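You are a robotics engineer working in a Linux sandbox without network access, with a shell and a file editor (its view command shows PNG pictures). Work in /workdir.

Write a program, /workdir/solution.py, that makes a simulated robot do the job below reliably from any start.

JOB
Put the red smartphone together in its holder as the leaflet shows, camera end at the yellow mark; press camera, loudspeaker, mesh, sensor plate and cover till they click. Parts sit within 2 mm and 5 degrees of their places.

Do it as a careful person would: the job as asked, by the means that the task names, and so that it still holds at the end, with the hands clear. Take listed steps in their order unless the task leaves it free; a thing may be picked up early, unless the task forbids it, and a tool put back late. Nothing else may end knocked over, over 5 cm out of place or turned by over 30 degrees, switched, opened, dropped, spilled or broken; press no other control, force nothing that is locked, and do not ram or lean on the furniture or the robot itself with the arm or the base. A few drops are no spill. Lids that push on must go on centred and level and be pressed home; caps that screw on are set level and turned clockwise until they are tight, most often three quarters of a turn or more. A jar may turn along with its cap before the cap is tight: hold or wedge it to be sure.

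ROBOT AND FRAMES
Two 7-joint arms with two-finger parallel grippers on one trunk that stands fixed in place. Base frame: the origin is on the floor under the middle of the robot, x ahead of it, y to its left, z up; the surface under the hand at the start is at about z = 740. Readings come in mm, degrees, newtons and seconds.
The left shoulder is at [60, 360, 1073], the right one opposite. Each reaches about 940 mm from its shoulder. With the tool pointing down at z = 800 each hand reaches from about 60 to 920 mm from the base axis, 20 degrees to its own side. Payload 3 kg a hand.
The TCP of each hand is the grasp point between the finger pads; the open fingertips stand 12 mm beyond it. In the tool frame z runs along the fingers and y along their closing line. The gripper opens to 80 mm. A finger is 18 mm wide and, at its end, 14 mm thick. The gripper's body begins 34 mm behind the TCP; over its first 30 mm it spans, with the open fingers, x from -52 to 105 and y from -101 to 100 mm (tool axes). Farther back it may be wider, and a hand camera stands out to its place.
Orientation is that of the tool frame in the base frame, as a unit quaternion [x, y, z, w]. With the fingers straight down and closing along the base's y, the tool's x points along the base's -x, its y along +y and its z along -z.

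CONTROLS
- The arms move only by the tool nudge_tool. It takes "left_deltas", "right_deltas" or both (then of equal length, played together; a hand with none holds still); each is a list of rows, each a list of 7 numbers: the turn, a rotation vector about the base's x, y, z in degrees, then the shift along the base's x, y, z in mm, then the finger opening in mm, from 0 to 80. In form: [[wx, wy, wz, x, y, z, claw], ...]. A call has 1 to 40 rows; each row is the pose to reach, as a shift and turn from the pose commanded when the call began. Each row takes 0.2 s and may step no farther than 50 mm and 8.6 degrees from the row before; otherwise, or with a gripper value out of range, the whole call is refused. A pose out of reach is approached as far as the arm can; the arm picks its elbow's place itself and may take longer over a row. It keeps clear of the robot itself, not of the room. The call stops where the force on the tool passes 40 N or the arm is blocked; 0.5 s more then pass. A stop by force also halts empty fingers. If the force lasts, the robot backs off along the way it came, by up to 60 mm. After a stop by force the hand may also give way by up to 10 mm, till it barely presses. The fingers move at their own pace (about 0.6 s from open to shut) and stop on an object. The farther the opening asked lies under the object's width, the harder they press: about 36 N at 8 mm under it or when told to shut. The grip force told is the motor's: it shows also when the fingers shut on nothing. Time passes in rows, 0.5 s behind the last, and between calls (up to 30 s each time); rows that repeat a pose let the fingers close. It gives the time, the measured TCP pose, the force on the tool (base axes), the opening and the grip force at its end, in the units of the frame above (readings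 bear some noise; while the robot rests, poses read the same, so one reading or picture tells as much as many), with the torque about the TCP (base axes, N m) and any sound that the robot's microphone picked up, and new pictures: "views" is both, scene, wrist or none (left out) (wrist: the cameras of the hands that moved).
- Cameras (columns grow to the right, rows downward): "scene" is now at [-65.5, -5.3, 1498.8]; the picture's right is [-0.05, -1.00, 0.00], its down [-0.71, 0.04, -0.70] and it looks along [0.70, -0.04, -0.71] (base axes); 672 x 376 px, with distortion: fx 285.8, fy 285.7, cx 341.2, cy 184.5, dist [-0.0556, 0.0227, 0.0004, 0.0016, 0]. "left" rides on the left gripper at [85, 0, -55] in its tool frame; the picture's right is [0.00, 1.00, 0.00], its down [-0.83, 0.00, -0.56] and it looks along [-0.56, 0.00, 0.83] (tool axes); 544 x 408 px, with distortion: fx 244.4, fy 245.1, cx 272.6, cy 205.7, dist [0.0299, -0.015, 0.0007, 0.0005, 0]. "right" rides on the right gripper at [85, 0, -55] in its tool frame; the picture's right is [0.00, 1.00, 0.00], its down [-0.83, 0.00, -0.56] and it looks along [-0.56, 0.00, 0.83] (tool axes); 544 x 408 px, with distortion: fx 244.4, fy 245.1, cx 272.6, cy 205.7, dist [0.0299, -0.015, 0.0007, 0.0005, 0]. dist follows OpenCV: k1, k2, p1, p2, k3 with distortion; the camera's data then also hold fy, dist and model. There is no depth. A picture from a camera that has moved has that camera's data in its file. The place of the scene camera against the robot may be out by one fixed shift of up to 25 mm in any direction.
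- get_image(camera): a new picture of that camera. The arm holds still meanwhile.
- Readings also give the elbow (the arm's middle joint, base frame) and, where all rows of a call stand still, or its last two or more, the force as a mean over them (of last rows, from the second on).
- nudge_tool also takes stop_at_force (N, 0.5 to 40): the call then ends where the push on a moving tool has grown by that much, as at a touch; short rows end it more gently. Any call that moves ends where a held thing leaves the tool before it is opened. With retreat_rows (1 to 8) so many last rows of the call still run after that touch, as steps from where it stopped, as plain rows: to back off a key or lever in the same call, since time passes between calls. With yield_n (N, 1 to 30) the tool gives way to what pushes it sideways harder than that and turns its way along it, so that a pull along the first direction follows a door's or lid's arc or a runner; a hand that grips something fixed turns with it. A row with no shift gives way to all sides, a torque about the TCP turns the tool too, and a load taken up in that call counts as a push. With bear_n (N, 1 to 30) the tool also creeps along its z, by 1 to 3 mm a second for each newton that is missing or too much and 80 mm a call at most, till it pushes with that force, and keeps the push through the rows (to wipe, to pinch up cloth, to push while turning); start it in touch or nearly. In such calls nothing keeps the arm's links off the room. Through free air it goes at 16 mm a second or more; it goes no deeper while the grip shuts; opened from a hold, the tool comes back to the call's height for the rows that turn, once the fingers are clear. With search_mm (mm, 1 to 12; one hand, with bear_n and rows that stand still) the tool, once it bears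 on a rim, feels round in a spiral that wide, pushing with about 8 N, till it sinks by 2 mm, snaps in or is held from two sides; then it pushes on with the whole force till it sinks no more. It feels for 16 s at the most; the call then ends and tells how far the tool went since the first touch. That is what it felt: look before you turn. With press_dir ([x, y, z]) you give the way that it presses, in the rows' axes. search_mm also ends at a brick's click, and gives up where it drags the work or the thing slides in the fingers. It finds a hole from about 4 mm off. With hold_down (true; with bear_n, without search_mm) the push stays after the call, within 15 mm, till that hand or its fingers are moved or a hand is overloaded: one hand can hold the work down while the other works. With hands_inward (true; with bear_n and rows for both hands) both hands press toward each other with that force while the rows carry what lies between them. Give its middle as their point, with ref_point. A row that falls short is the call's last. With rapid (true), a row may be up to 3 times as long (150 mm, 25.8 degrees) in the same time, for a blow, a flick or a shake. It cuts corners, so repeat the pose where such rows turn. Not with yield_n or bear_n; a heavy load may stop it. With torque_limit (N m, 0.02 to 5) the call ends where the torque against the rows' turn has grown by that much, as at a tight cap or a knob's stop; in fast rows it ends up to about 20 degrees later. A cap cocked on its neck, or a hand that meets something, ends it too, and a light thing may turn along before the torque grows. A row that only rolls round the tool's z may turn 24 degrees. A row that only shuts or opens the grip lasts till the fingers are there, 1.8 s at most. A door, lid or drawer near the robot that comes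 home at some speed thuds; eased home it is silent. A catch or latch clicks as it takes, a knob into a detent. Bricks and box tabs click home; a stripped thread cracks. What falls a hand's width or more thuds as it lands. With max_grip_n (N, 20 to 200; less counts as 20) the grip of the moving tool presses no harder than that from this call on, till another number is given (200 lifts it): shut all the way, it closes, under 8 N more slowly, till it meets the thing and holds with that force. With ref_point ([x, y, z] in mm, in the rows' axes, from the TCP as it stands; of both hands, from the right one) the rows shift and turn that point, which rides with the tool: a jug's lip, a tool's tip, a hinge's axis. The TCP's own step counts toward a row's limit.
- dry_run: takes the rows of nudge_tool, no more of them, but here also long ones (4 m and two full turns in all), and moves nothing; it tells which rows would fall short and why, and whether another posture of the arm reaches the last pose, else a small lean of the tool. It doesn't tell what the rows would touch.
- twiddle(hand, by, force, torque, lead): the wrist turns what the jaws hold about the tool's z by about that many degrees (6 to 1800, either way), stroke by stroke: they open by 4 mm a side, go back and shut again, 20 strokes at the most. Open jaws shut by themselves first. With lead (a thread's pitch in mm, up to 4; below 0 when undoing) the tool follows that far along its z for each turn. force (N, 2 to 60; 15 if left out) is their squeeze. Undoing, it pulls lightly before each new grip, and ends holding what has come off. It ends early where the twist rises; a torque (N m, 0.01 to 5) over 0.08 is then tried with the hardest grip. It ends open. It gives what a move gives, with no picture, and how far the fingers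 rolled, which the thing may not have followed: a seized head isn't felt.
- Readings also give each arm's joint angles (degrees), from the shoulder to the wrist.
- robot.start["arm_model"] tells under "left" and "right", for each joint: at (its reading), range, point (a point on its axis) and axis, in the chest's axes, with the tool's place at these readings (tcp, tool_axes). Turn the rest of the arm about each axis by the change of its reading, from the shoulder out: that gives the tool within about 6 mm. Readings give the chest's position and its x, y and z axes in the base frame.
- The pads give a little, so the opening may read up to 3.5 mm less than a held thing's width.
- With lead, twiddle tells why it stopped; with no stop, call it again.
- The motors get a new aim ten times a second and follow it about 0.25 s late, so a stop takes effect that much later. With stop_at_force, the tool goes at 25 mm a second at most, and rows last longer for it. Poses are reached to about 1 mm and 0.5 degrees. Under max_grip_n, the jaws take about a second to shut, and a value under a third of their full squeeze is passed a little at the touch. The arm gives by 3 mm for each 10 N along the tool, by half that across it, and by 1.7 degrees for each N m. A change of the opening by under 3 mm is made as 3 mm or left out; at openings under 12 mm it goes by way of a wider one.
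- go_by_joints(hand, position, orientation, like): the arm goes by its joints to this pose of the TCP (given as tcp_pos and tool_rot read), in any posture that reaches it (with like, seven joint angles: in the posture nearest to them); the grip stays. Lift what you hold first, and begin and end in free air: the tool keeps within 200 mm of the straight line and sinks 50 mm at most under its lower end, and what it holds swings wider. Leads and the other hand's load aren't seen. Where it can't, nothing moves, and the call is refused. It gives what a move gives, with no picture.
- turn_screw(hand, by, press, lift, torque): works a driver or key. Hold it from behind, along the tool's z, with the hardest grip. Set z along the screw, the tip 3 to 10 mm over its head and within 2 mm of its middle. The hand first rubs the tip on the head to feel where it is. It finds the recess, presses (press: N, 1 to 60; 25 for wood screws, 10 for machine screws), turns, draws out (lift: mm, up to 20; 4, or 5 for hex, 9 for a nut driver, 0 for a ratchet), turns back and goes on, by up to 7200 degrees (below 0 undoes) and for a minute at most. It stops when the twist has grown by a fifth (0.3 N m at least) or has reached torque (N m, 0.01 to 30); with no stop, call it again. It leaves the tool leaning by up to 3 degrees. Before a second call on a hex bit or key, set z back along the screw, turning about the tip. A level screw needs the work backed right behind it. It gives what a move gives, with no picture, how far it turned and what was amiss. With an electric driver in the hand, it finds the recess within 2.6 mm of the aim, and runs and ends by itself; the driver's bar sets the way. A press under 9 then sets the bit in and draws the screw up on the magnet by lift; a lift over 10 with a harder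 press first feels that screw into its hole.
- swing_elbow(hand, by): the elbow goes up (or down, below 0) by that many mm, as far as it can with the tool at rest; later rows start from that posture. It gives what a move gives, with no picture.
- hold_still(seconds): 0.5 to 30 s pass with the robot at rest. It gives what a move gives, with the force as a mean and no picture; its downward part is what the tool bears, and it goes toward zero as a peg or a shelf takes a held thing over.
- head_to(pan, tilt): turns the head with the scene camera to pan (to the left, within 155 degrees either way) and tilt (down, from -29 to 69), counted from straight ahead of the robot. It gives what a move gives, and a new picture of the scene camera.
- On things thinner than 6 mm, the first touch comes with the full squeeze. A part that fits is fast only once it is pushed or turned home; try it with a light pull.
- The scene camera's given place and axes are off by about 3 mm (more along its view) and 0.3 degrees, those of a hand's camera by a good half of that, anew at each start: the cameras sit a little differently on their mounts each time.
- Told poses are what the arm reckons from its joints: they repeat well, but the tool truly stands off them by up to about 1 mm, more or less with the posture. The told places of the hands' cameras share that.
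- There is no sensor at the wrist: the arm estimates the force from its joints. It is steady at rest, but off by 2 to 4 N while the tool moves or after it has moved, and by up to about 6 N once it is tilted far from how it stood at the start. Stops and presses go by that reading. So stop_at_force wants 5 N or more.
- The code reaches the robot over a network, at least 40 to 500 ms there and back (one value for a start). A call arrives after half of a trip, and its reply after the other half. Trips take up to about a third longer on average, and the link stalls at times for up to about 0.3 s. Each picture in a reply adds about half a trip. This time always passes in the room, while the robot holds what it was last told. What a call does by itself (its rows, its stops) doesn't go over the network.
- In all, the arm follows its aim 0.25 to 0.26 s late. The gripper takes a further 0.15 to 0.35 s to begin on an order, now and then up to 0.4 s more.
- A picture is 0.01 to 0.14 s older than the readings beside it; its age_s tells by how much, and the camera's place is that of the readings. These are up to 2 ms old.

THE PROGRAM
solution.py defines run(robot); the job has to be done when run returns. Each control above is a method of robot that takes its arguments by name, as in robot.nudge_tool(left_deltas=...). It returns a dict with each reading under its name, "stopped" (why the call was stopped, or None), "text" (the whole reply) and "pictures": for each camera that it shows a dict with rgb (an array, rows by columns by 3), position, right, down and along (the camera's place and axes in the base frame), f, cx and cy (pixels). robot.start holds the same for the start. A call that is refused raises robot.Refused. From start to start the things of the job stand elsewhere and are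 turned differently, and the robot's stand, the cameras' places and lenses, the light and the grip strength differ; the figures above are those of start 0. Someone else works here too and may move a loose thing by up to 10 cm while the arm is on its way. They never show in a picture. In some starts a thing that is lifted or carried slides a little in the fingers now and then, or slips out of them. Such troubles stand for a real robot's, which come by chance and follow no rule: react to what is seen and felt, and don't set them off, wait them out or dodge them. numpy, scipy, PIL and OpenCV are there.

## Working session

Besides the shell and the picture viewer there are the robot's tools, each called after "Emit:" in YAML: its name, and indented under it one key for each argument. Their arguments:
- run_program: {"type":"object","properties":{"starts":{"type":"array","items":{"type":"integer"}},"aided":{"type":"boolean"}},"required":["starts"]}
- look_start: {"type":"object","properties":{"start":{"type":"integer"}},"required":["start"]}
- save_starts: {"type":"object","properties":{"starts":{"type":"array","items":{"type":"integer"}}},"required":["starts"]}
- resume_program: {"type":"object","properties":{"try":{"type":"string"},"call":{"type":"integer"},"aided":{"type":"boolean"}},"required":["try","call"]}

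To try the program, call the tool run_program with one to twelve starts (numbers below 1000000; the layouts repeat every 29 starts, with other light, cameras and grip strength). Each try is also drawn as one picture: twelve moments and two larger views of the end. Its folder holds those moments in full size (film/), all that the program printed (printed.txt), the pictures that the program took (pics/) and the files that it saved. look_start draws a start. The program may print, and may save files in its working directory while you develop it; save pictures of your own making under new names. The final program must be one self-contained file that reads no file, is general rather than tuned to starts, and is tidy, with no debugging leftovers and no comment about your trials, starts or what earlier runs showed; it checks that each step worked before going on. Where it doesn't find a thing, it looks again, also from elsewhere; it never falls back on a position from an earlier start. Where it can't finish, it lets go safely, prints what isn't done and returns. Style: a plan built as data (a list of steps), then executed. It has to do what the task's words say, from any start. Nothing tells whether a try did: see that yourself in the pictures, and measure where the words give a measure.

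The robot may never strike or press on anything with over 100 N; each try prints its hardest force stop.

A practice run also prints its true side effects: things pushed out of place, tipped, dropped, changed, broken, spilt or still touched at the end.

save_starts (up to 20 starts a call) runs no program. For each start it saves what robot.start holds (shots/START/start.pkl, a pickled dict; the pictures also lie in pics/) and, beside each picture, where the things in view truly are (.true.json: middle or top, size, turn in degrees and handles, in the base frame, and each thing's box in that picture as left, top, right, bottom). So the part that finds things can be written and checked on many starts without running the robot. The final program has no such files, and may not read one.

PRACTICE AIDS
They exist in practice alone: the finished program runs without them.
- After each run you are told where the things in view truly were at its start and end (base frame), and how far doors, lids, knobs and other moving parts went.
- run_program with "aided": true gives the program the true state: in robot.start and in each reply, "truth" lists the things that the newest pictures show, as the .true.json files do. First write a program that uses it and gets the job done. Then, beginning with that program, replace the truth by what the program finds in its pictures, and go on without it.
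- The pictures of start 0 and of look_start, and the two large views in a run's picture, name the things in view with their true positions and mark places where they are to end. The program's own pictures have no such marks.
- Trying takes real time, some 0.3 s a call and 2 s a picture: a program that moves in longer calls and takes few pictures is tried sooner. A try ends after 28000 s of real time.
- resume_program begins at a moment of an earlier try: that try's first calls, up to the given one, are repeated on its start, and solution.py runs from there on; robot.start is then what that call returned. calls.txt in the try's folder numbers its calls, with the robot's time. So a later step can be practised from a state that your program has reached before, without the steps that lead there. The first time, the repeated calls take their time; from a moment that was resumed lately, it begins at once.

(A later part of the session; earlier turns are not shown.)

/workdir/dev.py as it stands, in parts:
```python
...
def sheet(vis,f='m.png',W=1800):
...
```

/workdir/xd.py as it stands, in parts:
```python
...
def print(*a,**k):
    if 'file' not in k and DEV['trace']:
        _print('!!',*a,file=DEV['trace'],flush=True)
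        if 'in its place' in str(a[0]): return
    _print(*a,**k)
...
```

```bash
cd /workdir && cat src/e_job.py
```

```text
# ---------------------------------------------------------------- the job

def say(*words):
    pass


class Job:
    """The arms, and what has been seen of the things on the bench."""

    def __init__(self, robot):
        self.robot = robot
        self.arms = [Arm(robot, 'left'), Arm(robot, 'right')]
        self.arm = self.arms[0]     # the arm at work; the other one is parked
        self.holder = None          # the pose of the holder, and of the phone in it
        self.seated = set()         # the steps that are done
        self.upset = set()          # the steps whose part has had a mishap
        self.first_shots = []       # the bench as it was laid out
        self.sightings = {}         # for each step its part's likely places in the last survey
        self.last_seen = {}
        self.stands = {}            # the blocks on which the parts were laid out
        self.firm_stands = set()    # those of them that were measured closely
        self.failed = []            # moves that did not work on the part as it lies

    # ------------------------------------------------------------ moving

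    def park(self, arm):
        self.travel(arm, arm.rest, height=TABLE + 70)

    def by_turns(self):
        return sorted(self.arms, key=lambda arm: arm is not self.arm)

    def travel(self, arm, tips, opening=None, height=None, **options):
        """Up, over and down; a wide turn is made well away from the leaflet."""
        if arm is not self.arm:
            self.park(self.arm)
            self.arm = arm
        way, stations = gap_between(arm.aim, tips), [arm.aim, tips]
        turning = np.linalg.norm(way[3:]) > 30
        if turning:
            back = self.holder[:3, 1]
            stations[1:1] = [arm.drawn_in(move(-back * max(0, (pose[:3, 3] - self.holder[:3, 3]) @ back - 40)) @ pose)
                             for pose in stations]
        height = height or (TRAVEL if turning or np.linalg.norm(way[:3]) > 80 else HOVER)
        span = max(arm.gap, opening or 0)
        arm.go(*[arm.clear(pose, span, height) for pose in stations], tips, opening=opening, **options)

    def look(self, arm, tips, **options):
        self.travel(arm, tips, views='wrist', **options)
        return arm.shot()

    def overhead(self, arm, tips, model, pose, opening):
        """The hand, turned as at tips, with its camera over a thing; it leans toward the shoulder where it must."""
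        turn = move(turn=turn_of(tips))
        ahead = 65 - np.abs(pose[:3, :3].T @ tips[:3, 0]) @ model.size / 2
        home = np.cross([0, 0, 1], arm.shoulder - pose[:3, 3])
        for lean in range(0, 36, 3):
            view = move(pose[:3, 3], lean * home / np.linalg.norm(home)) @ turn @ move((ahead, 0, 24))
            view = arm.clear(view, opening, HOVER + 4)
            if arm.reaches(view):
                return view
        return arm.clear(raised(tips, 40), opening, HOVER)

    # ------------------------------------------------------------ the holder and the phone in it

    def find_holder(self):
        model, height = MODELS['holder'], TABLE + HOLDER_TOP
        pictures = self.robot.start['pictures']
        for pan in (0, 25, -25, None):
            shot = Shot(pictures['scene'], told_camera(pictures['scene']))
            for lead in spot([(shot, (680, 0))], model, height, 330):
                if lead.score > 0.2 and self.confirm_holder(lead.pose):
                    return
            if pan is not None:
                self.park(self.arm)
                pictures = self.robot.head_to(pan=pan, tilt=45)['pictures']
        raise Impasse('the holder was not found')

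    def confirm_holder(self, guess):
        model = MODELS['holder']
        arm = min(self.arms, key=lambda arm: np.linalg.norm(arm.shoulder - guess[:3, 3]))
        shot = self.look(arm, arm.drawn_in(level(guess[:3, 3] + (-60, 0, 130))))
        near = spot([(shot, guess[:2, 3])], model, guess[2, 3], 50, detail=3)
        if near[0].score < 0.25:
            return False
        ends = [fit([shot], model, near[0].pose @ level((0, 0, 0), flip), [5, 5, 0, 0, 0, 5], blurs=ROUGH)
                for flip in (0, 180)]
        say('holder', near[0].score, [(desc(end.pose), round(end.score, 2)) for end in ends])
        self.holder = max(ends, key=lambda end: end.score).pose
        return True

    def calibrate(self, arm):
        """Set the hand camera right by its own fingers, then measure the holder with it."""
        shots = [self.look(arm, level(self.holder[:3, 3] + (-back, 0.3 * arm.shoulder[1], 133)), opening=80)
                 for back in (130, 60)]
        self.see_phone(arm.calibrate(shots), [])

    def over_holder(self, pose, margin=0):
        return bool((np.abs(carry(inv(self.holder), pose[:3, 3])[:2]) < MODELS['holder'].size[:2] / 2 + margin).all())

    def seat(self, step):
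        return self.holder @ move(step.seat)

    def on_bench(self, pose):
        return carry(inv(self.holder), pose[:3, 3])[1] < BACK_OF_BENCH

    def at_seat(self, step, thing):
        off = gap_between(self.seat(step), thing.pose)
        return not thing.model.roll and np.abs(off[:3]).max() < 4 and abs(off[5]) < 12

    def sits(self, step, thing):
        """Whether the part is down in its place; two fruitless moves leave less of a margin to the task's limits."""
        shift, turn = (1.4, 3.5) if len(self.failed) < 2 else (1.8, 4.7)
        off = gap_between(self.seat(step), thing.pose)
        proud = off[2] + edge_lift(*thing).sum()
        if self.at_seat(step, thing): say('  SITS?', off, 'proud', round(proud, 2))
        return (self.at_seat(step, thing) and np.abs(off[:2]).max() < shift and abs(off[5]) < turn
                and proud < (2.8 if step.clicks else 1.45))

    def phone(self):
        """The holder and what has been put into it, lowest first."""
        return [Thing(MODELS['holder'], self.holder)] + [
            Thing(MODELS[step.part], self.seat(step)) for step in PLAN if step in self.seated]

    def phone_pose(self, shots, in_front):
        """The phone as these pictures show it; where it is missing or hidden, its holder stands for it."""
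        holder, *parts = self.phone()
        if parts and not any(model is MODELS[COVER.part] for model, _ in in_front):
            model, behind, before = assembled(frozenset(self.seated)), [holder], in_front
        else:
            model, behind, before = holder.model, [], parts + in_front
        return fit(shots, model, self.holder, [2, 2, 1, 0, 0, 2], behind, before, blurs=QUICK).pose

    def see_phone(self, shots, in_front):
        self.holder = self.phone_pose(shots, in_front)
        say('  phone', 0, desc(self.holder))

    # ------------------------------------------------------------ finding a part

    def loose(self, but=None):
        """The parts that still lie about, where they were sighted."""
        return [Thing(MODELS[step.part], self.sightings[step][0])
                for step in PLAN if step is not but and step not in self.seated and self.sightings[step]]

    def survey(self, turn=0):
        """Picture the bench from a raster of places, each turn from other ones, and look for all loose parts."""
        shift_x, shift_y, height, lean = [(0, 0, 133, 0), (-60, 60, 100, -15), (50, -50, 110, 0)][turn % 3]
        views = []
        for arm in self.by_turns():
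            for x, y in ((90, -130), (230, -130), (230, 0), (90, 0)):
                place = (-np.sign(arm.shoulder[1]) * (x + shift_x), y + shift_y, height)
                tips = arm.drawn_in(self.holder @ level(place, 90) @ move(turn=(0, lean, 0)))
                if arm.reaches(tips):
                    views.append((self.look(arm, tips, opening=80), carry(tips, (15, 0, -height))))
        leads = []
        for step in (step for step in PLAN if step not in self.seated):
            model, height = MODELS[step.part], TABLE + PLINTH_TOP * (step is not COVER)
            spotted = spot(views, model, height, 120 + model.size[1] / 2)
            for pose, score, shot in spotted:
                if score > max(0.2, 0.6 * spotted[0].score) and self.on_bench(pose):
                    pose, score = fit([shot], model, pose, [3, 3, 0, 0, 0, 8], blurs=ROUGH[2:-1])
                    leads += [(score - 0.3 * self.over_holder(pose), step, pose)] * int(score > 0.2)
        self.sightings = {step: [] for step in PLAN}
        for _, step, pose in sorted(leads, key=lambda lead: -lead[0]):
            taken = self.sightings[step] + [thing.pose for thing in self.loose(but=COVER)]
            if all(np.linalg.norm(pose[:2, 3] - other[:2, 3]) > 15 for other in taken):
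                self.sightings[step].append(pose)
                if len(self.sightings[step]) < 3: say('  sighted', step.part, desc(pose)[[0, 1, 5]].round(), round(_, 2))
        return [shot for shot, _ in views]

    def get_to_know_bench(self):
        self.first_shots = self.survey()
        for step, poses in self.sightings.items():
            if poses:
                self.last_seen[step] = Thing(MODELS[step.part], poses[0])
            if poses and step is not COVER:
                self.stands[step] = Box(poses[0], 0.8 * MODELS[step.part].size[:2] + 4)

    def changes(self, step, shots):
        """Places where something new has turned up since the first survey, the plainest first."""
        found = []
        for shot in shots:
            earlier = min(self.first_shots, key=lambda other: np.linalg.norm(other.camera - shot.camera))
            for lead in surprises(shot, earlier, self.phone() + self.loose(step), TABLE + 5):
                ray = shot.camera[:3, 3] - lead.pose[:3, 3]
                higher = move(ray / ray[2] * HOLDER_TOP) @ lead.pose
                found.append(Fit(higher, 0.7 * lead.score) if self.over_holder(higher) else lead)
        places = []
        for pose, _ in sorted(found, key=lambda lead: -lead.score):
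            if self.on_bench(pose) and all(np.linalg.norm(pose[:2, 3] - other[:2, 3]) > 20 for other in places):
                places.append(level(pose[:3, 3], yaw_of(self.holder)))
                say('  change', desc(pose)[:3].round(), round(_, 2))
        return places

    def leads(self, step):
        """How a part may lie, the likeliest first; the bench is pictured anew when the guesses run out."""
        if step in self.last_seen:
            yield self.last_seen[step]
        self.upset.add(step)
        for turn in range(4):
            changes, sightings = self.changes(step, self.survey(turn)), self.sightings[step]
            for pose in changes[:1] + sightings[:1] + changes[1:6] + sightings[1:turn + 2] + [self.seat(step)]:
                yield Thing(MODELS[step.part], pose)

    def find(self, step):
        """The part as it lies; a small one has many look-alikes, so at first it has to match well."""
        for misses, guess in enumerate(self.leads(step)):
            say('lead', desc(guess.pose), 0)
            least = max(0.36, 0.42 - 0.005 * misses) if guess.model.small else 0.2
            if (thing := self.examine(step, self.facing(*guess), least)):
                self.last_seen[step] = thing
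                return thing
        raise Impasse(f'the {step.part} was not found')

    def scenery(self, step, shot, place):
        """The known things round a place, lowest first; a lost part must not be mistaken for one of them."""
        things = self.phone() if self.over_holder(place, 40) else []
        for model, pose in self.loose(step) if step in self.upset else ():
            if np.linalg.norm(pose[:2, 3] - place[:2, 3]) < 25 + model.size.max() / 2:
                found = fit([shot], model, pose, [3, 3, 3, 0, 0, 6], blurs=ROUGH)
                things += [Thing(model, found.pose)] * int(found.score > 0.35)
        return things

    def postures(self, step):
        """The part's model; after a mishap a small part may also lie on its back or on its side."""
        model = MODELS[step.part]
        return [model, model.rolled(180), model.rolled(90)] if step in self.upset and model.small else [model]

    def recognise(self, step, shot, guess):
        """The posture and pose that best suit the picture near the guess, and their score."""
        found, behind = [(0, None)], self.scenery(step, shot, guess.pose)

        def consider(model, start, spread):
            pose, score = fit([shot], model, start, spread, behind, blurs=ROUGH)
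            say('  spot', model.roll, desc(pose), round(score, 2))
            found.append((score - 0.02 * bool(model.roll), Thing(model, pose)))

        def best():
            return max(found, key=lambda one: one[0])

        consider(*guess, [3, 3, 0, 4, 4, 8])
        if 0 < best()[0] < 0.7:     # a row of slots also matches a slot or two off
            model, pose = best()[1]
            nearby = [pose @ move((x, 0, 0)) for x in (-4.8, -2.4, 2.4, 4.8)]
            consider(model, best_of([shot], model, nearby, behind), [3, 3, 0, 4, 4, 8])
        for n, height in enumerate((guess.pose[2, 3], TABLE + MAT_TOP, TABLE + 17)):
            if best()[0] > 0.55 and (n > 0 or self.at_seat(step, guess)):
                break
            wide = n > 0 and step in self.upset and guess.model.small   # it may have bounced away
            for model in self.postures(step):
                leads = spot([(shot, guess.pose[:2, 3])], model, height, 60 if wide else 25, detail=2, count=1 + wide)
                for lead, flip in product(leads, (0,) if model.symmetric else (0, 180)):
                    consider(model, lead.pose @ level((0, 0, 0), flip), [3, 3, 3, 6, 6, 8])
        return best()

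    def facing(self, model, pose):
        """The part; of a symmetric one's two poses, the one that is turned more like its seat."""
        backward = model.symmetric and abs(wrap(yaw_of(pose) - yaw_of(self.holder))) > 100
        return Thing(model, pose @ level((0, 0, 0), 180 * backward))

    def examine(self, step, thing, least):
        """Measure a part from above and from the side, with the hand that is to take it; None if it is not there."""
        if not (grip := self.choose(step, thing)):
            return None
        above = seen = None
        for _ in range(3):
            arm, tips, wide = grip.arm, grip.tips, min(80, (grip.way.width if grip.way else 50) + 30)
            shot = self.look(arm, self.overhead(arm, tips, *thing, wide), opening=wide)
            if self.over_holder(thing.pose):
                self.see_phone([shot], [thing])
            score, found = self.recognise(step, shot, Thing(thing.model, flattened(thing.pose)))
            say('  above', arm.side, found and found.model.roll, found and desc(found.pose), round(score, 2))
            if score < least - 0.07:
                break
            above, seen = shot, found
            tips = move(seen.pose[:3, 3] - thing.pose[:3, 3]) @ tips
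            thing = self.facing(seen.model, flattened(seen.pose, thing.pose[2, 3]))
            better = self.choose(step, thing) or grip
            if better.arm is arm and (np.abs(gap_between(grip.tips, better.tips))[[0, 1, 5]] < (12, 12, 25)).all():
< truncated lines 281-380 >
...art, 11, 2)
            return next((angle for angle in angles if arm.reaches(place @ hinged(model, angle) @ way.hold)), None)

        if (tipped := least_hinge(squared, step.hinge * planned)) is None:
            return
        if way.swing and obstacles.clearance(carry(raised(squared, 2), underside(model))) < 0:
            return
        squared = squared @ hinged(model, tipped)
        tips, askew = squared @ way.hold, np.radians(abs(way.swing))
        hinge = None if not way.direct else 0 if model.roll else least_hinge(self.seat(step), step.hinge)
        cost = way.cost + self.awkwardness(arm, tips) + (DETOUR * way.direct if hinge is None else 0.7 * hinge)
        if planned:
            yield cost + 0.5 * tipped, Grip(arm, tips, way.width + 5, way, hinge)
            return
        for room in (7, 2.5):
            opening = min(80, round(way.width / np.cos(askew) + FINGER_WIDTH * np.tan(askew) + 2 * room))
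            points = carry(tips, hand_points(opening, room))
            lift = max(obstacles.lift(points, ground), -way.width * np.sin(np.radians(tipped)))
            depth = bite(model, thing.pose @ swung(way), raised(tips, lift), way.across)
            risk = (6 - obstacles.clearance(points + (0, 0, lift))) ** 2 + 300 * max(0, 1.75 - depth) + 3 * max(0, lift)
            if depth > 1:
                taken = way._replace(hold=inv(squared) @ raised(tips, lift))
                yield cost + 2 * tipped + 5 * (room < 7) + risk, Grip(arm, raised(tips, lift), opening, taken, hinge)

    # ------------------------------------------------------------ handling

    def in_hand(self, step, arm, shot, behind):
        """Measure the part in the fingers; they centre it and square it, but it may ride up or tip between them."""
        model, held = arm.load
        spread = [0.2, 0, 1.5, 2, 0, 0] if step.across else [0, 0.2, 1.5, 0, 2, 0]
        found = fit([shot], model, shot.tips @ held, spread, behind, held=True)
        if step.across and found.score < 0.45:  # a wide part's perspective tells whether it has slid along the pads
            start = best_of([shot], model, lengthwise(shot.tips @ held), behind, held=True)
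            slid = fit([shot], model, start, [0.2, 3, 1.5, 2, 0, 0], behind, held=True)
            found = slid if slid.score > found.score + 0.12 else found
        say('  held', gap_between(shot.tips @ held, found.pose), round(found.score, 2))
        arm.load = Thing(model, inv(shot.tips) @ found.pose)

    def pick(self, step, thing, grip):
        arm, tips, way = grip.arm, grip.tips, grip.way
        self.failed.append(tips)
        self.travel(arm, arm.clear(tips, grip.opening, HOVER), opening=grip.opening, rest=2)
        if not arm.settle(tips, (0.7, 0.7, 0.3)):
            say('  held up', gap_between(arm.tips, tips), bite(thing.model, thing.pose @ swung(way), arm.tips, way.across))
            if bite(thing.model, thing.pose @ swung(way), arm.tips, way.across) < 1.2:
                raise Trouble('the fingers did not get down beside it')
            arm.go(raised(arm.tips, 0.3))
        miss = gap_between(arm.tips, tips)
        say('  at grip', arm.side, desc(way.hold), way.swing, round(grip.opening), grip.hinge, miss)
        arm.grip(0, max_grip_n=20, views='wrist')
        say('  gap', arm.gap)
        if not 0.8 * way.width - 3 < arm.gap < way.width + 2:
            raise Trouble(f'the fingers closed to {arm.gap:.1f} mm on it')
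        arm.load = Thing(thing.model, move((miss[0], 0, miss[2]), (0, miss[4], 0)) @ inv(way.hold))
        if grip.hinge is not None and not thing.model.roll:
            self.in_hand(step, arm, arm.shot(), self.phone() if self.over_holder(thing.pose) else [])
        arm.go(raised(arm.aim, 6), step=3)
        self.begin_afresh()

    def let_go(self, step, arm, room=5):
        """Open, wider if the fingers still press on something, and rise."""
        if arm.load:
            place = arm.tips @ arm.load.pose
            self.last_seen[step] = Thing(arm.load.model, flattened(place, min(place[2, 3], TABLE + 15) - 1))
        for _ in range(3):
            arm.grip(arm.gap + room)
            if arm.squeeze < 4:
                break
        arm.load = None
        arm.go(arm.clear(raised(arm.aim, 6), arm.gap, HOVER), step=10)

    def set_down(self, step, arm):
        """Lower whatever the fingers hold till it is borne, and let go."""
        if arm.load:
            with suppress(Trouble):
                if tilt_of(arm.aim) > 45:
                    arm.go(flattened(arm.aim))
                if arm.gap > 2 and arm.squeeze > 4:
                    arm.play(arm.line(arm.aim, raised(arm.aim, TABLE - arm.aim[2, 3]), 2.0), stop_at_force=6)
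        self.let_go(step, arm, 10)

    def place(self, step, grip):
        arm, model = grip.arm, MODELS[step.part]

        def goal():
            """Fingers that reach deeper than planned let the part go from higher up."""
            lowest = carry(inv(arm.load.pose), [(a * LOWEST_EDGE, 0, 0) for a in SIDES])[:, 2].min()
            tips = self.seat(step) @ hinged(model, grip.hinge) @ inv(arm.load.pose)
            return raised(tips, max(0, step.height - lowest))

        gap = arm.gap
        shot = self.look(arm, raised(goal(), 11 if model.size[1] > 100 else 7))
        if abs(arm.gap - gap) > 2:
            raise Trouble('it slipped in the fingers')
        self.see_phone([shot], [(model, shot.tips @ arm.load.pose)])
        self.in_hand(step, arm, shot, self.phone())
        self.see_phone([shot], [(model, shot.tips @ arm.load.pose)])
        if arm.settle(raised(goal(), 3.5), (0.3, 0.3, 0.6)):
            arm.settle(raised(goal(), 0.5), (0.3, 0.3, 0.6))
        say('  placed', arm.reply['stopped'], gap_between(self.seat(step) @ hinged(model, grip.hinge), arm.tips @ arm.load.pose))
        self.let_go(step, arm, 14 if step.across else 5)
        self.last_seen[step] = Thing(model, self.seat(step))

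    def lay_aside(self, step, arm, lean=0):
        """Lay a part on an empty stand or before the holder, where it can be taken with a better grip."""
        model, held = arm.load
        empty = [self.stands[other] for other in PLAN
                 if other in self.firm_stands and (other is step or other in self.seated) and step not in self.upset]
        places = [stand.pose for stand in empty if (stand.size > np.minimum(model.size[:2] + 8, (40, 90))).all()]
        places += [self.holder @ move((side, -back - model.size[1] / 2, -HOLDER_TOP))
                   for back in (115, 150, 185) for side in (0, -45, 45)]
        for place, turn in product(places, (0, 180, 90, -90)):
            place = place @ level((0, 0, -model.foot), turn)
            goal = arm.clear(place @ inv(held) @ move(turn=(0, lean, 0)), arm.gap, place[2, 3] + model.foot)
            hand, part = carry(goal, hand_points(round(arm.gap) + 14)), carry(raised(place, 3), underside(model))
            if arm.reaches(goal) and self.obstacles(step, place).clearance(np.vstack([hand, part])) > 5:
                if model.roll or self.pinch(step, self.facing(model, place), 0.7 * DETOUR):
                    break
        else:
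            raise Trouble('there is no place to lay it down')
        say('  aside', desc(place))
        self.travel(arm, raised(goal, 8))
        self.set_down(step, arm)

    def hand_over(self, step, giver):
        """Right an overturned part: the other hand takes it from the opposite side."""
        taker = next(arm for arm in self.arms if arm is not giver)
        model, held = giver.load
        middle, side = carry(held, (0, 0, model.size[2] / 2)), np.sign(giver.shoulder[1])
        offer = move(MEETING, (-90 * side, 0, 0))
        accept = offer @ move((2 * middle[0], 0, middle[2] + 4), (180, 0, 0))
        giver.go(giver.clear(giver.aim, giver.gap, TRAVEL), move(MEETING + (0, 60 * side, 0)), offer)
        approach = [move(MEETING - (0, 150 * side, 0)), accept @ move((0, 0, 40))]
        taker.go(*approach, opening=giver.gap + 20)
        taker.go(accept, step=5, stop_at_force=12)
        taker.grip(0, max_grip_n=20)
        say('  handed', giver.gap, taker.gap)
        if abs(taker.gap - giver.gap) > 3:
            taker.grip(giver.gap + 20)
            taker.go(*reversed(approach), taker.rest)
            raise Trouble('the other hand did not get hold of it')
        giver.grip(giver.gap + 20)
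        giver.load, taker.load = None, Thing(MODELS[step.part], inv(accept) @ offer @ held @ model.upright)
        giver.go(offer @ move((0, 0, 60)))
        self.travel(taker, move(MEETING))

    def touch_down(self, grip):
        self.travel(grip.arm, raised(grip.tips, 10), opening=0, rest=3)
        grip.arm.go(raised(grip.tips, 3))

    def stroke(self, step, thing, shift, turn=0):
        """Draw a part along under a fingertip; False if higher things leave the fingers no way for that."""
        obstacles = self.obstacles(step, thing.pose)
        for grip in self.pokes(thing):
            points = carry(grip.tips, hand_points(0))
            if all(obstacles.lift(points + share * shift, TABLE) < 0.5 for share in np.linspace(0, 1, 5)):
                break
        else:
            return False
        say('  stroke', grip.arm.side, shift, desc(inv(thing.pose) @ grip.tips))
        arm = grip.arm
        self.failed.append(move(shift))
        self.touch_down(grip)
        goal = level(arm.aim[:3, 3] + shift, turn) @ move(turn=turn_of(arm.aim))
        arm.play([arm.aim] * 4 + arm.line(arm.aim, goal, 4), bear_n=6, press_dir=[0, 0, -1])
        arm.go(raised(arm.tips, 15), step=8)
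        return True

    def coax(self, step, thing):
        """Stroke a part that rides on the rim of its pocket to the pocket's middle and a little beyond."""
        seat = self.seat(step)
        self.last_seen[step] = Thing(thing.model, seat)
        shift, turn = (seat - thing.pose)[:3, 3] * (1.5, 1.5, 0), wrap(yaw_of(seat) - yaw_of(thing.pose))
        return self.stroke(step, Thing(thing.model, raised(thing.pose, max(0, (seat - thing.pose)[2, 3]))), shift, turn)

    def drag(self, step, thing):
        """Stroke a part toward a place where it can be gripped."""
        model, pose = thing
        obstacles, points = self.obstacles(step, pose), carry(pose, underside(model)) + (0, 0, 1)
        flat, room = flattened(pose, points[:, 2].min() - 1 - model.foot), min(0.5, obstacles.clearance(points))
        for length, turn in product((10, 25, 45, 80), (0, -30, 30, -60, 60, -90, 90, -135, 135, 180)):
            shift = carry(level((0, 0, 0), heading(-pose[:3, 3]) + turn), (length, 0, 0))
            swept = np.vstack([points + share * shift for share in (0.25, 0.5, 0.75, 1)])
            goal = Thing(model, move(shift) @ flat)
            tried = any(np.linalg.norm(1.3 * shift - other[:3, 3]) < 1 for other in self.failed)
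            if not tried and obstacles.clearance(swept) >= room and self.pinch(step, goal):
                if self.stroke(step, thing, 1.3 * shift):
                    self.last_seen[step] = goal
                    return
        del self.last_seen[step]
        raise Trouble('the fingers cannot get at it')

    def press(self, step):
        """Press on the part with shut fingers till it clicks."""
        if not (grip := next(self.pokes(Thing(MODELS[step.part], self.seat(step))), None)):
            raise Impasse(f'the {step.part} is too far away to be pressed')
        self.touch_down(grip)
        for force in (22, 30):
            grip.arm.play([grip.arm.aim] * 10, bear_n=force, press_dir=[0, 0, -1])
            say('  pressed', force, grip.arm.reply['text'].partition('heard')[2][:10], gap_between(grip.tips, grip.arm.tips))
            if grip.arm.heard_click:
                break
        grip.arm.go(raised(grip.tips, 12), step=8)

    # ------------------------------------------------------------ the steps

    def look_over(self):
        """See that the parts which merely lie in the frame are still in their places."""
        for step in PLAN:
            if step.part in LOOSE_UNDER_COVER:
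                self.seated.remove(step)
                self.last_seen[step] = Thing(MODELS[step.part], self.seat(step))
                self.do(step)

    def attempt(self, step):
        """Look at the part and do the next thing that it needs; True once it is in its place."""
        thing = self.find(step)
        if self.sits(step, thing) or (step.clicks and self.clicked() and self.at_seat(step, thing)):
            if step.clicks:
                self.press(step)
            if not step.clicks or self.clicked():
                return True
        if self.at_seat(step, thing) and step not in (FRAME, COVER):    # stroking and a new grip take turns
            hemmed_in = self.seated.intersection(PLAN[PLAN.index(step):])
            if (hemmed_in or len(self.failed) % 2 == step.clicks) and self.coax(step, thing):
                return False
        if not (grip := self.pinch(step, Thing(thing.model, steadied(*thing)))):
            self.drag(step, thing)
            return False
        self.pick(step, thing, grip)
        if grip.hinge is None or (step is COVER and self.over_holder(thing.pose)):
            self.lay_aside(step, grip.arm)
        elif thing.model.roll == 90:
            self.lay_aside(step, grip.arm, TOPPLE - lean_and_yaw(grip.way.hold)[0][1])
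        elif thing.model.roll == 180:
            self.hand_over(step, grip.arm)
            self.lay_aside(step, self.arm)
        else:
            self.place(step, grip)
        return False

    def clicked(self):
        return any(arm.heard_click for arm in self.arms)

    def begin_afresh(self):
        self.failed = []
        for arm in self.arms:
            arm.heard_click = False

    def do(self, step):
        self.begin_afresh()
        for _ in range(TRIES):
            try:
                if self.attempt(step):
                    self.seated.add(step)
                    return
            except Trouble as trouble:
                print(f'{step.part}: {trouble}; trying again')
                self.upset.add(step)
                for arm in self.arms:
                    if arm.load or arm is self.arm:
                        with suppress(Trouble):
                            self.set_down(step, arm)
        raise Impasse(f'the {step.part} could not be seated')


def run(robot):
    job = Job(robot)
    try:
        for arm in job.arms:
            arm.go(arm.rest)
        job.find_holder()
        for arm in job.arms:
            job.calibrate(arm)
        job.get_to_know_bench()
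        for step in PLAN:
            if step is COVER:
                job.look_over()
            job.do(step)
            print(f'{step.part}: in its place')
    except (Trouble, Impasse) as reason:
        print(f"Stopped: {reason}. Not done: {', '.join(step.part for step in PLAN if step not in job.seated)}.")
    with suppress(Trouble):
        job.park(job.arm)
```

```bash
cd /workdir && cat > v119.py <<'E'
from dev import *
import os
from PIL import Image
fs=[f for f in sorted(glob.glob('runs/036_start119/pics/*.png')) if 222<=int(os.path.basename(f)[:3])<=352]
T=[]
for f in fs:
    im=np.array(Image.open(f).convert('RGB'));im=cv2.resize(im,(272,204),interpolation=cv2.INTER_AREA)
    cv2.putText(im,os.path.basename(f)[:5],(2,14),0,.5,(255,255,0),1,cv2.LINE_AA);T.append(im)
print(len(T));sheet(T,W=1640)
E
python v119.py; sed -n 281,382p src/e_job.py
```

```text
59
                break
            grip = better
        if not seen:
            return None
        beside = self.look(arm, arm.drawn_in(arm.clear(move((0, 0, -40)) @ tips, wide, HOVER)))
        score, (model, pose) = self.triangulate(step, [above, beside], seen)
        say('  both', model.roll, desc(pose), round(score, 2), 'lift', edge_lift(model, pose).round(2))
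        if score < least:
            return None
        thing = self.facing(model, pose)
        if self.at_seat(step, thing):
            return thing
        thing = Thing(model, steadied(*thing))
        on_stand = tilt_of(thing.pose) < 1 and abs(pose[2, 3] - TABLE - PLINTH_TOP) < 2 and not self.over_holder(pose)
        if on_stand and step is not COVER and step not in self.firm_stands | self.upset:
            self.stands[step] = Box(thing.pose, 0.8 * model.size[:2])
            self.firm_stands.add(step)
        return thing

    def triangulate(self, step, shots, thing):
        """The pose that suits both pictures, from one that suits the first, and its score."""
        model, pose = thing
        if self.over_holder(pose, 40):
            self.see_phone(shots, [thing])
        if self.over_holder(pose):      # the two pictures have to agree on the phone
            shots = [shot.moved(self.holder @ inv(self.phone_pose([shot], [thing]))) for shot in shots]
        above, beside = shots
        behind = self.scenery(step, above, pose)
        top = carry(pose, (0, 0, model.size[2]))
        ray, starts = top - above.camera[:3, 3], [pose]
        if model.roll == 90:    # only the view from the side tells which way it faces
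            starts += [level(top - (0, 0, model.size[2]), yaw_of(pose) + flip) for flip in (0, 180)]
        depths = [move(ray / ray[2] * (height - start[2, 3])) @ start
                  for start in starts for height in np.arange(TABLE, TABLE + 28, 1.5)]
        pose, score = fit(shots, model, best_of([beside], model, depths, behind), [2, 2, 2, 8, 8, 5], behind)
        if not model.small and score < 0.6:     # the ends of a large part can catch on the wrong edges
            start = best_of(shots, model, lengthwise(flattened(pose)), behind)
            other = fit(shots, model, start, [2, 2, 2, 8, 8, 5], behind)
            pose, score = other if other.score > score else (pose, score)
        found = [(score, Thing(model, pose))]
        for other, flip in product(self.postures(step)[:2] if model.roll != 90 else (), (0, 180)):
            if other is not model or (flip and not model.symmetric):
                start = pose @ level((0, 0, 0), flip + 90 * (abs(other.size[0] - model.size[0]) > 0.1))
                turned = fit(shots, other, start, [1, 1, 0, 0, 0, 0], behind, blurs=(0.8, 0))
                say('  turned', other.roll, flip, round(turned.score, 3), 'was', round(score, 3))
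                found.append((turned.score, Thing(other, turned.pose)))
        return max(found, key=lambda one: one[0])

    # ------------------------------------------------------------ choosing a grip

    def obstacles(self, step, pose):
        """What the fingers could meet near a part."""
        boxes = [Box(place @ box.pose, box.size) for model, place in self.phone() for box in model.boxes]
        boxes += [Box(raised(place, model.top + MAT_TOP), model.size[:2] + 4) for model, place in self.loose(step)]
        boxes += [stand for stand in self.stands.values() if np.linalg.norm(stand.pose[:3, 3] - pose[:3, 3]) > 5]
        return Obstacles(boxes)

    def awkwardness(self, arm, tips):
        """A cost for a hand that turns its camera away from the robot, comes near the leaflet or is not at work."""
        points = carry(inv(self.holder) @ tips, hand_points(80))
        beyond = max(0, (points[:, 1] - 0.5 * points[:, 2]).max() - BACK_OF_BENCH)
        turned = abs(wrap(yaw_of(tips) - heading(tips[:3, 3] - arm.shoulder)))
        return 0.5 * beyond + turned / 30 + 3 * (arm is not self.arm)

    def choose(self, step, thing):
        """A grip on the part or, where there is none, a fingertip on its top."""
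        return self.pinch(step, thing) or next(self.pokes(thing), None)

    def pokes(self, thing):
        """The ways in which shut fingers reach the top of a part, the most upright first."""
        point = carry(thing.pose, (0, 0, thing.model.top))
        for turn, aside, leans in product((0, 90, -90, 180), (0, -4, 4, -8, 8), ((0, -8, -15), range(20, 41, 5))):
            for arm, lean in product(self.by_turns(), leans):
                tips = (level(point, yaw_of(self.holder) + turn + (-90 if lean > 0 else 90)) @ move(turn=(0, lean, 0))
                        @ move((-LOWEST_EDGE * np.sign(lean), aside, 0)))
                if arm.reaches(tips) and self.awkwardness(arm, tips) < 20:
                    yield Grip(arm, tips, 0, None, None)

    def pinch(self, step, thing, limit=np.inf):
        """The cheapest grip that is free of obstacles and within reach, at best at the part's seat too."""
        (model, pose), best = thing, None
        obstacles, lowest = self.obstacles(step, pose), carry(pose, underside(model))[:, 2].min()
        stances = [pose] + [flattened(pose, lowest - model.foot)] * int(tilt_of(pose) > 4)  # the hand may stay level
        for way, arm, stance in product(ways_to_hold(step, model), self.arms, stances):
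            if way.cost >= limit:
                break
            if way.direct and stance is not pose:
                continue
            for cost, grip in self.grips(step, thing, way, arm, stance, obstacles, min(lowest, TABLE + MAT_TOP + 1)):
                if cost < limit and all(np.abs(gap_between(grip.tips, other)).max() > 3 for other in self.failed):
                    best, limit = grip, cost
        return best

    def grips(self, step, thing, way, arm, stance, obstacles, ground):
        """One way of holding a part, with a wide and a narrow opening, each with its cost."""
        model, squared = thing.model, stance @ swung(way)
        planned = way.direct and not way.swing and self.at_seat(step, thing)    # the plan has left room for this grip

        def least_hinge(place, start):
            angles = [0] if way.across or model.roll else range(start, 11, 2)
            return next((angle for angle in angles if arm.reaches(place @ hinged(model, angle) @ way.hold)), None)
```

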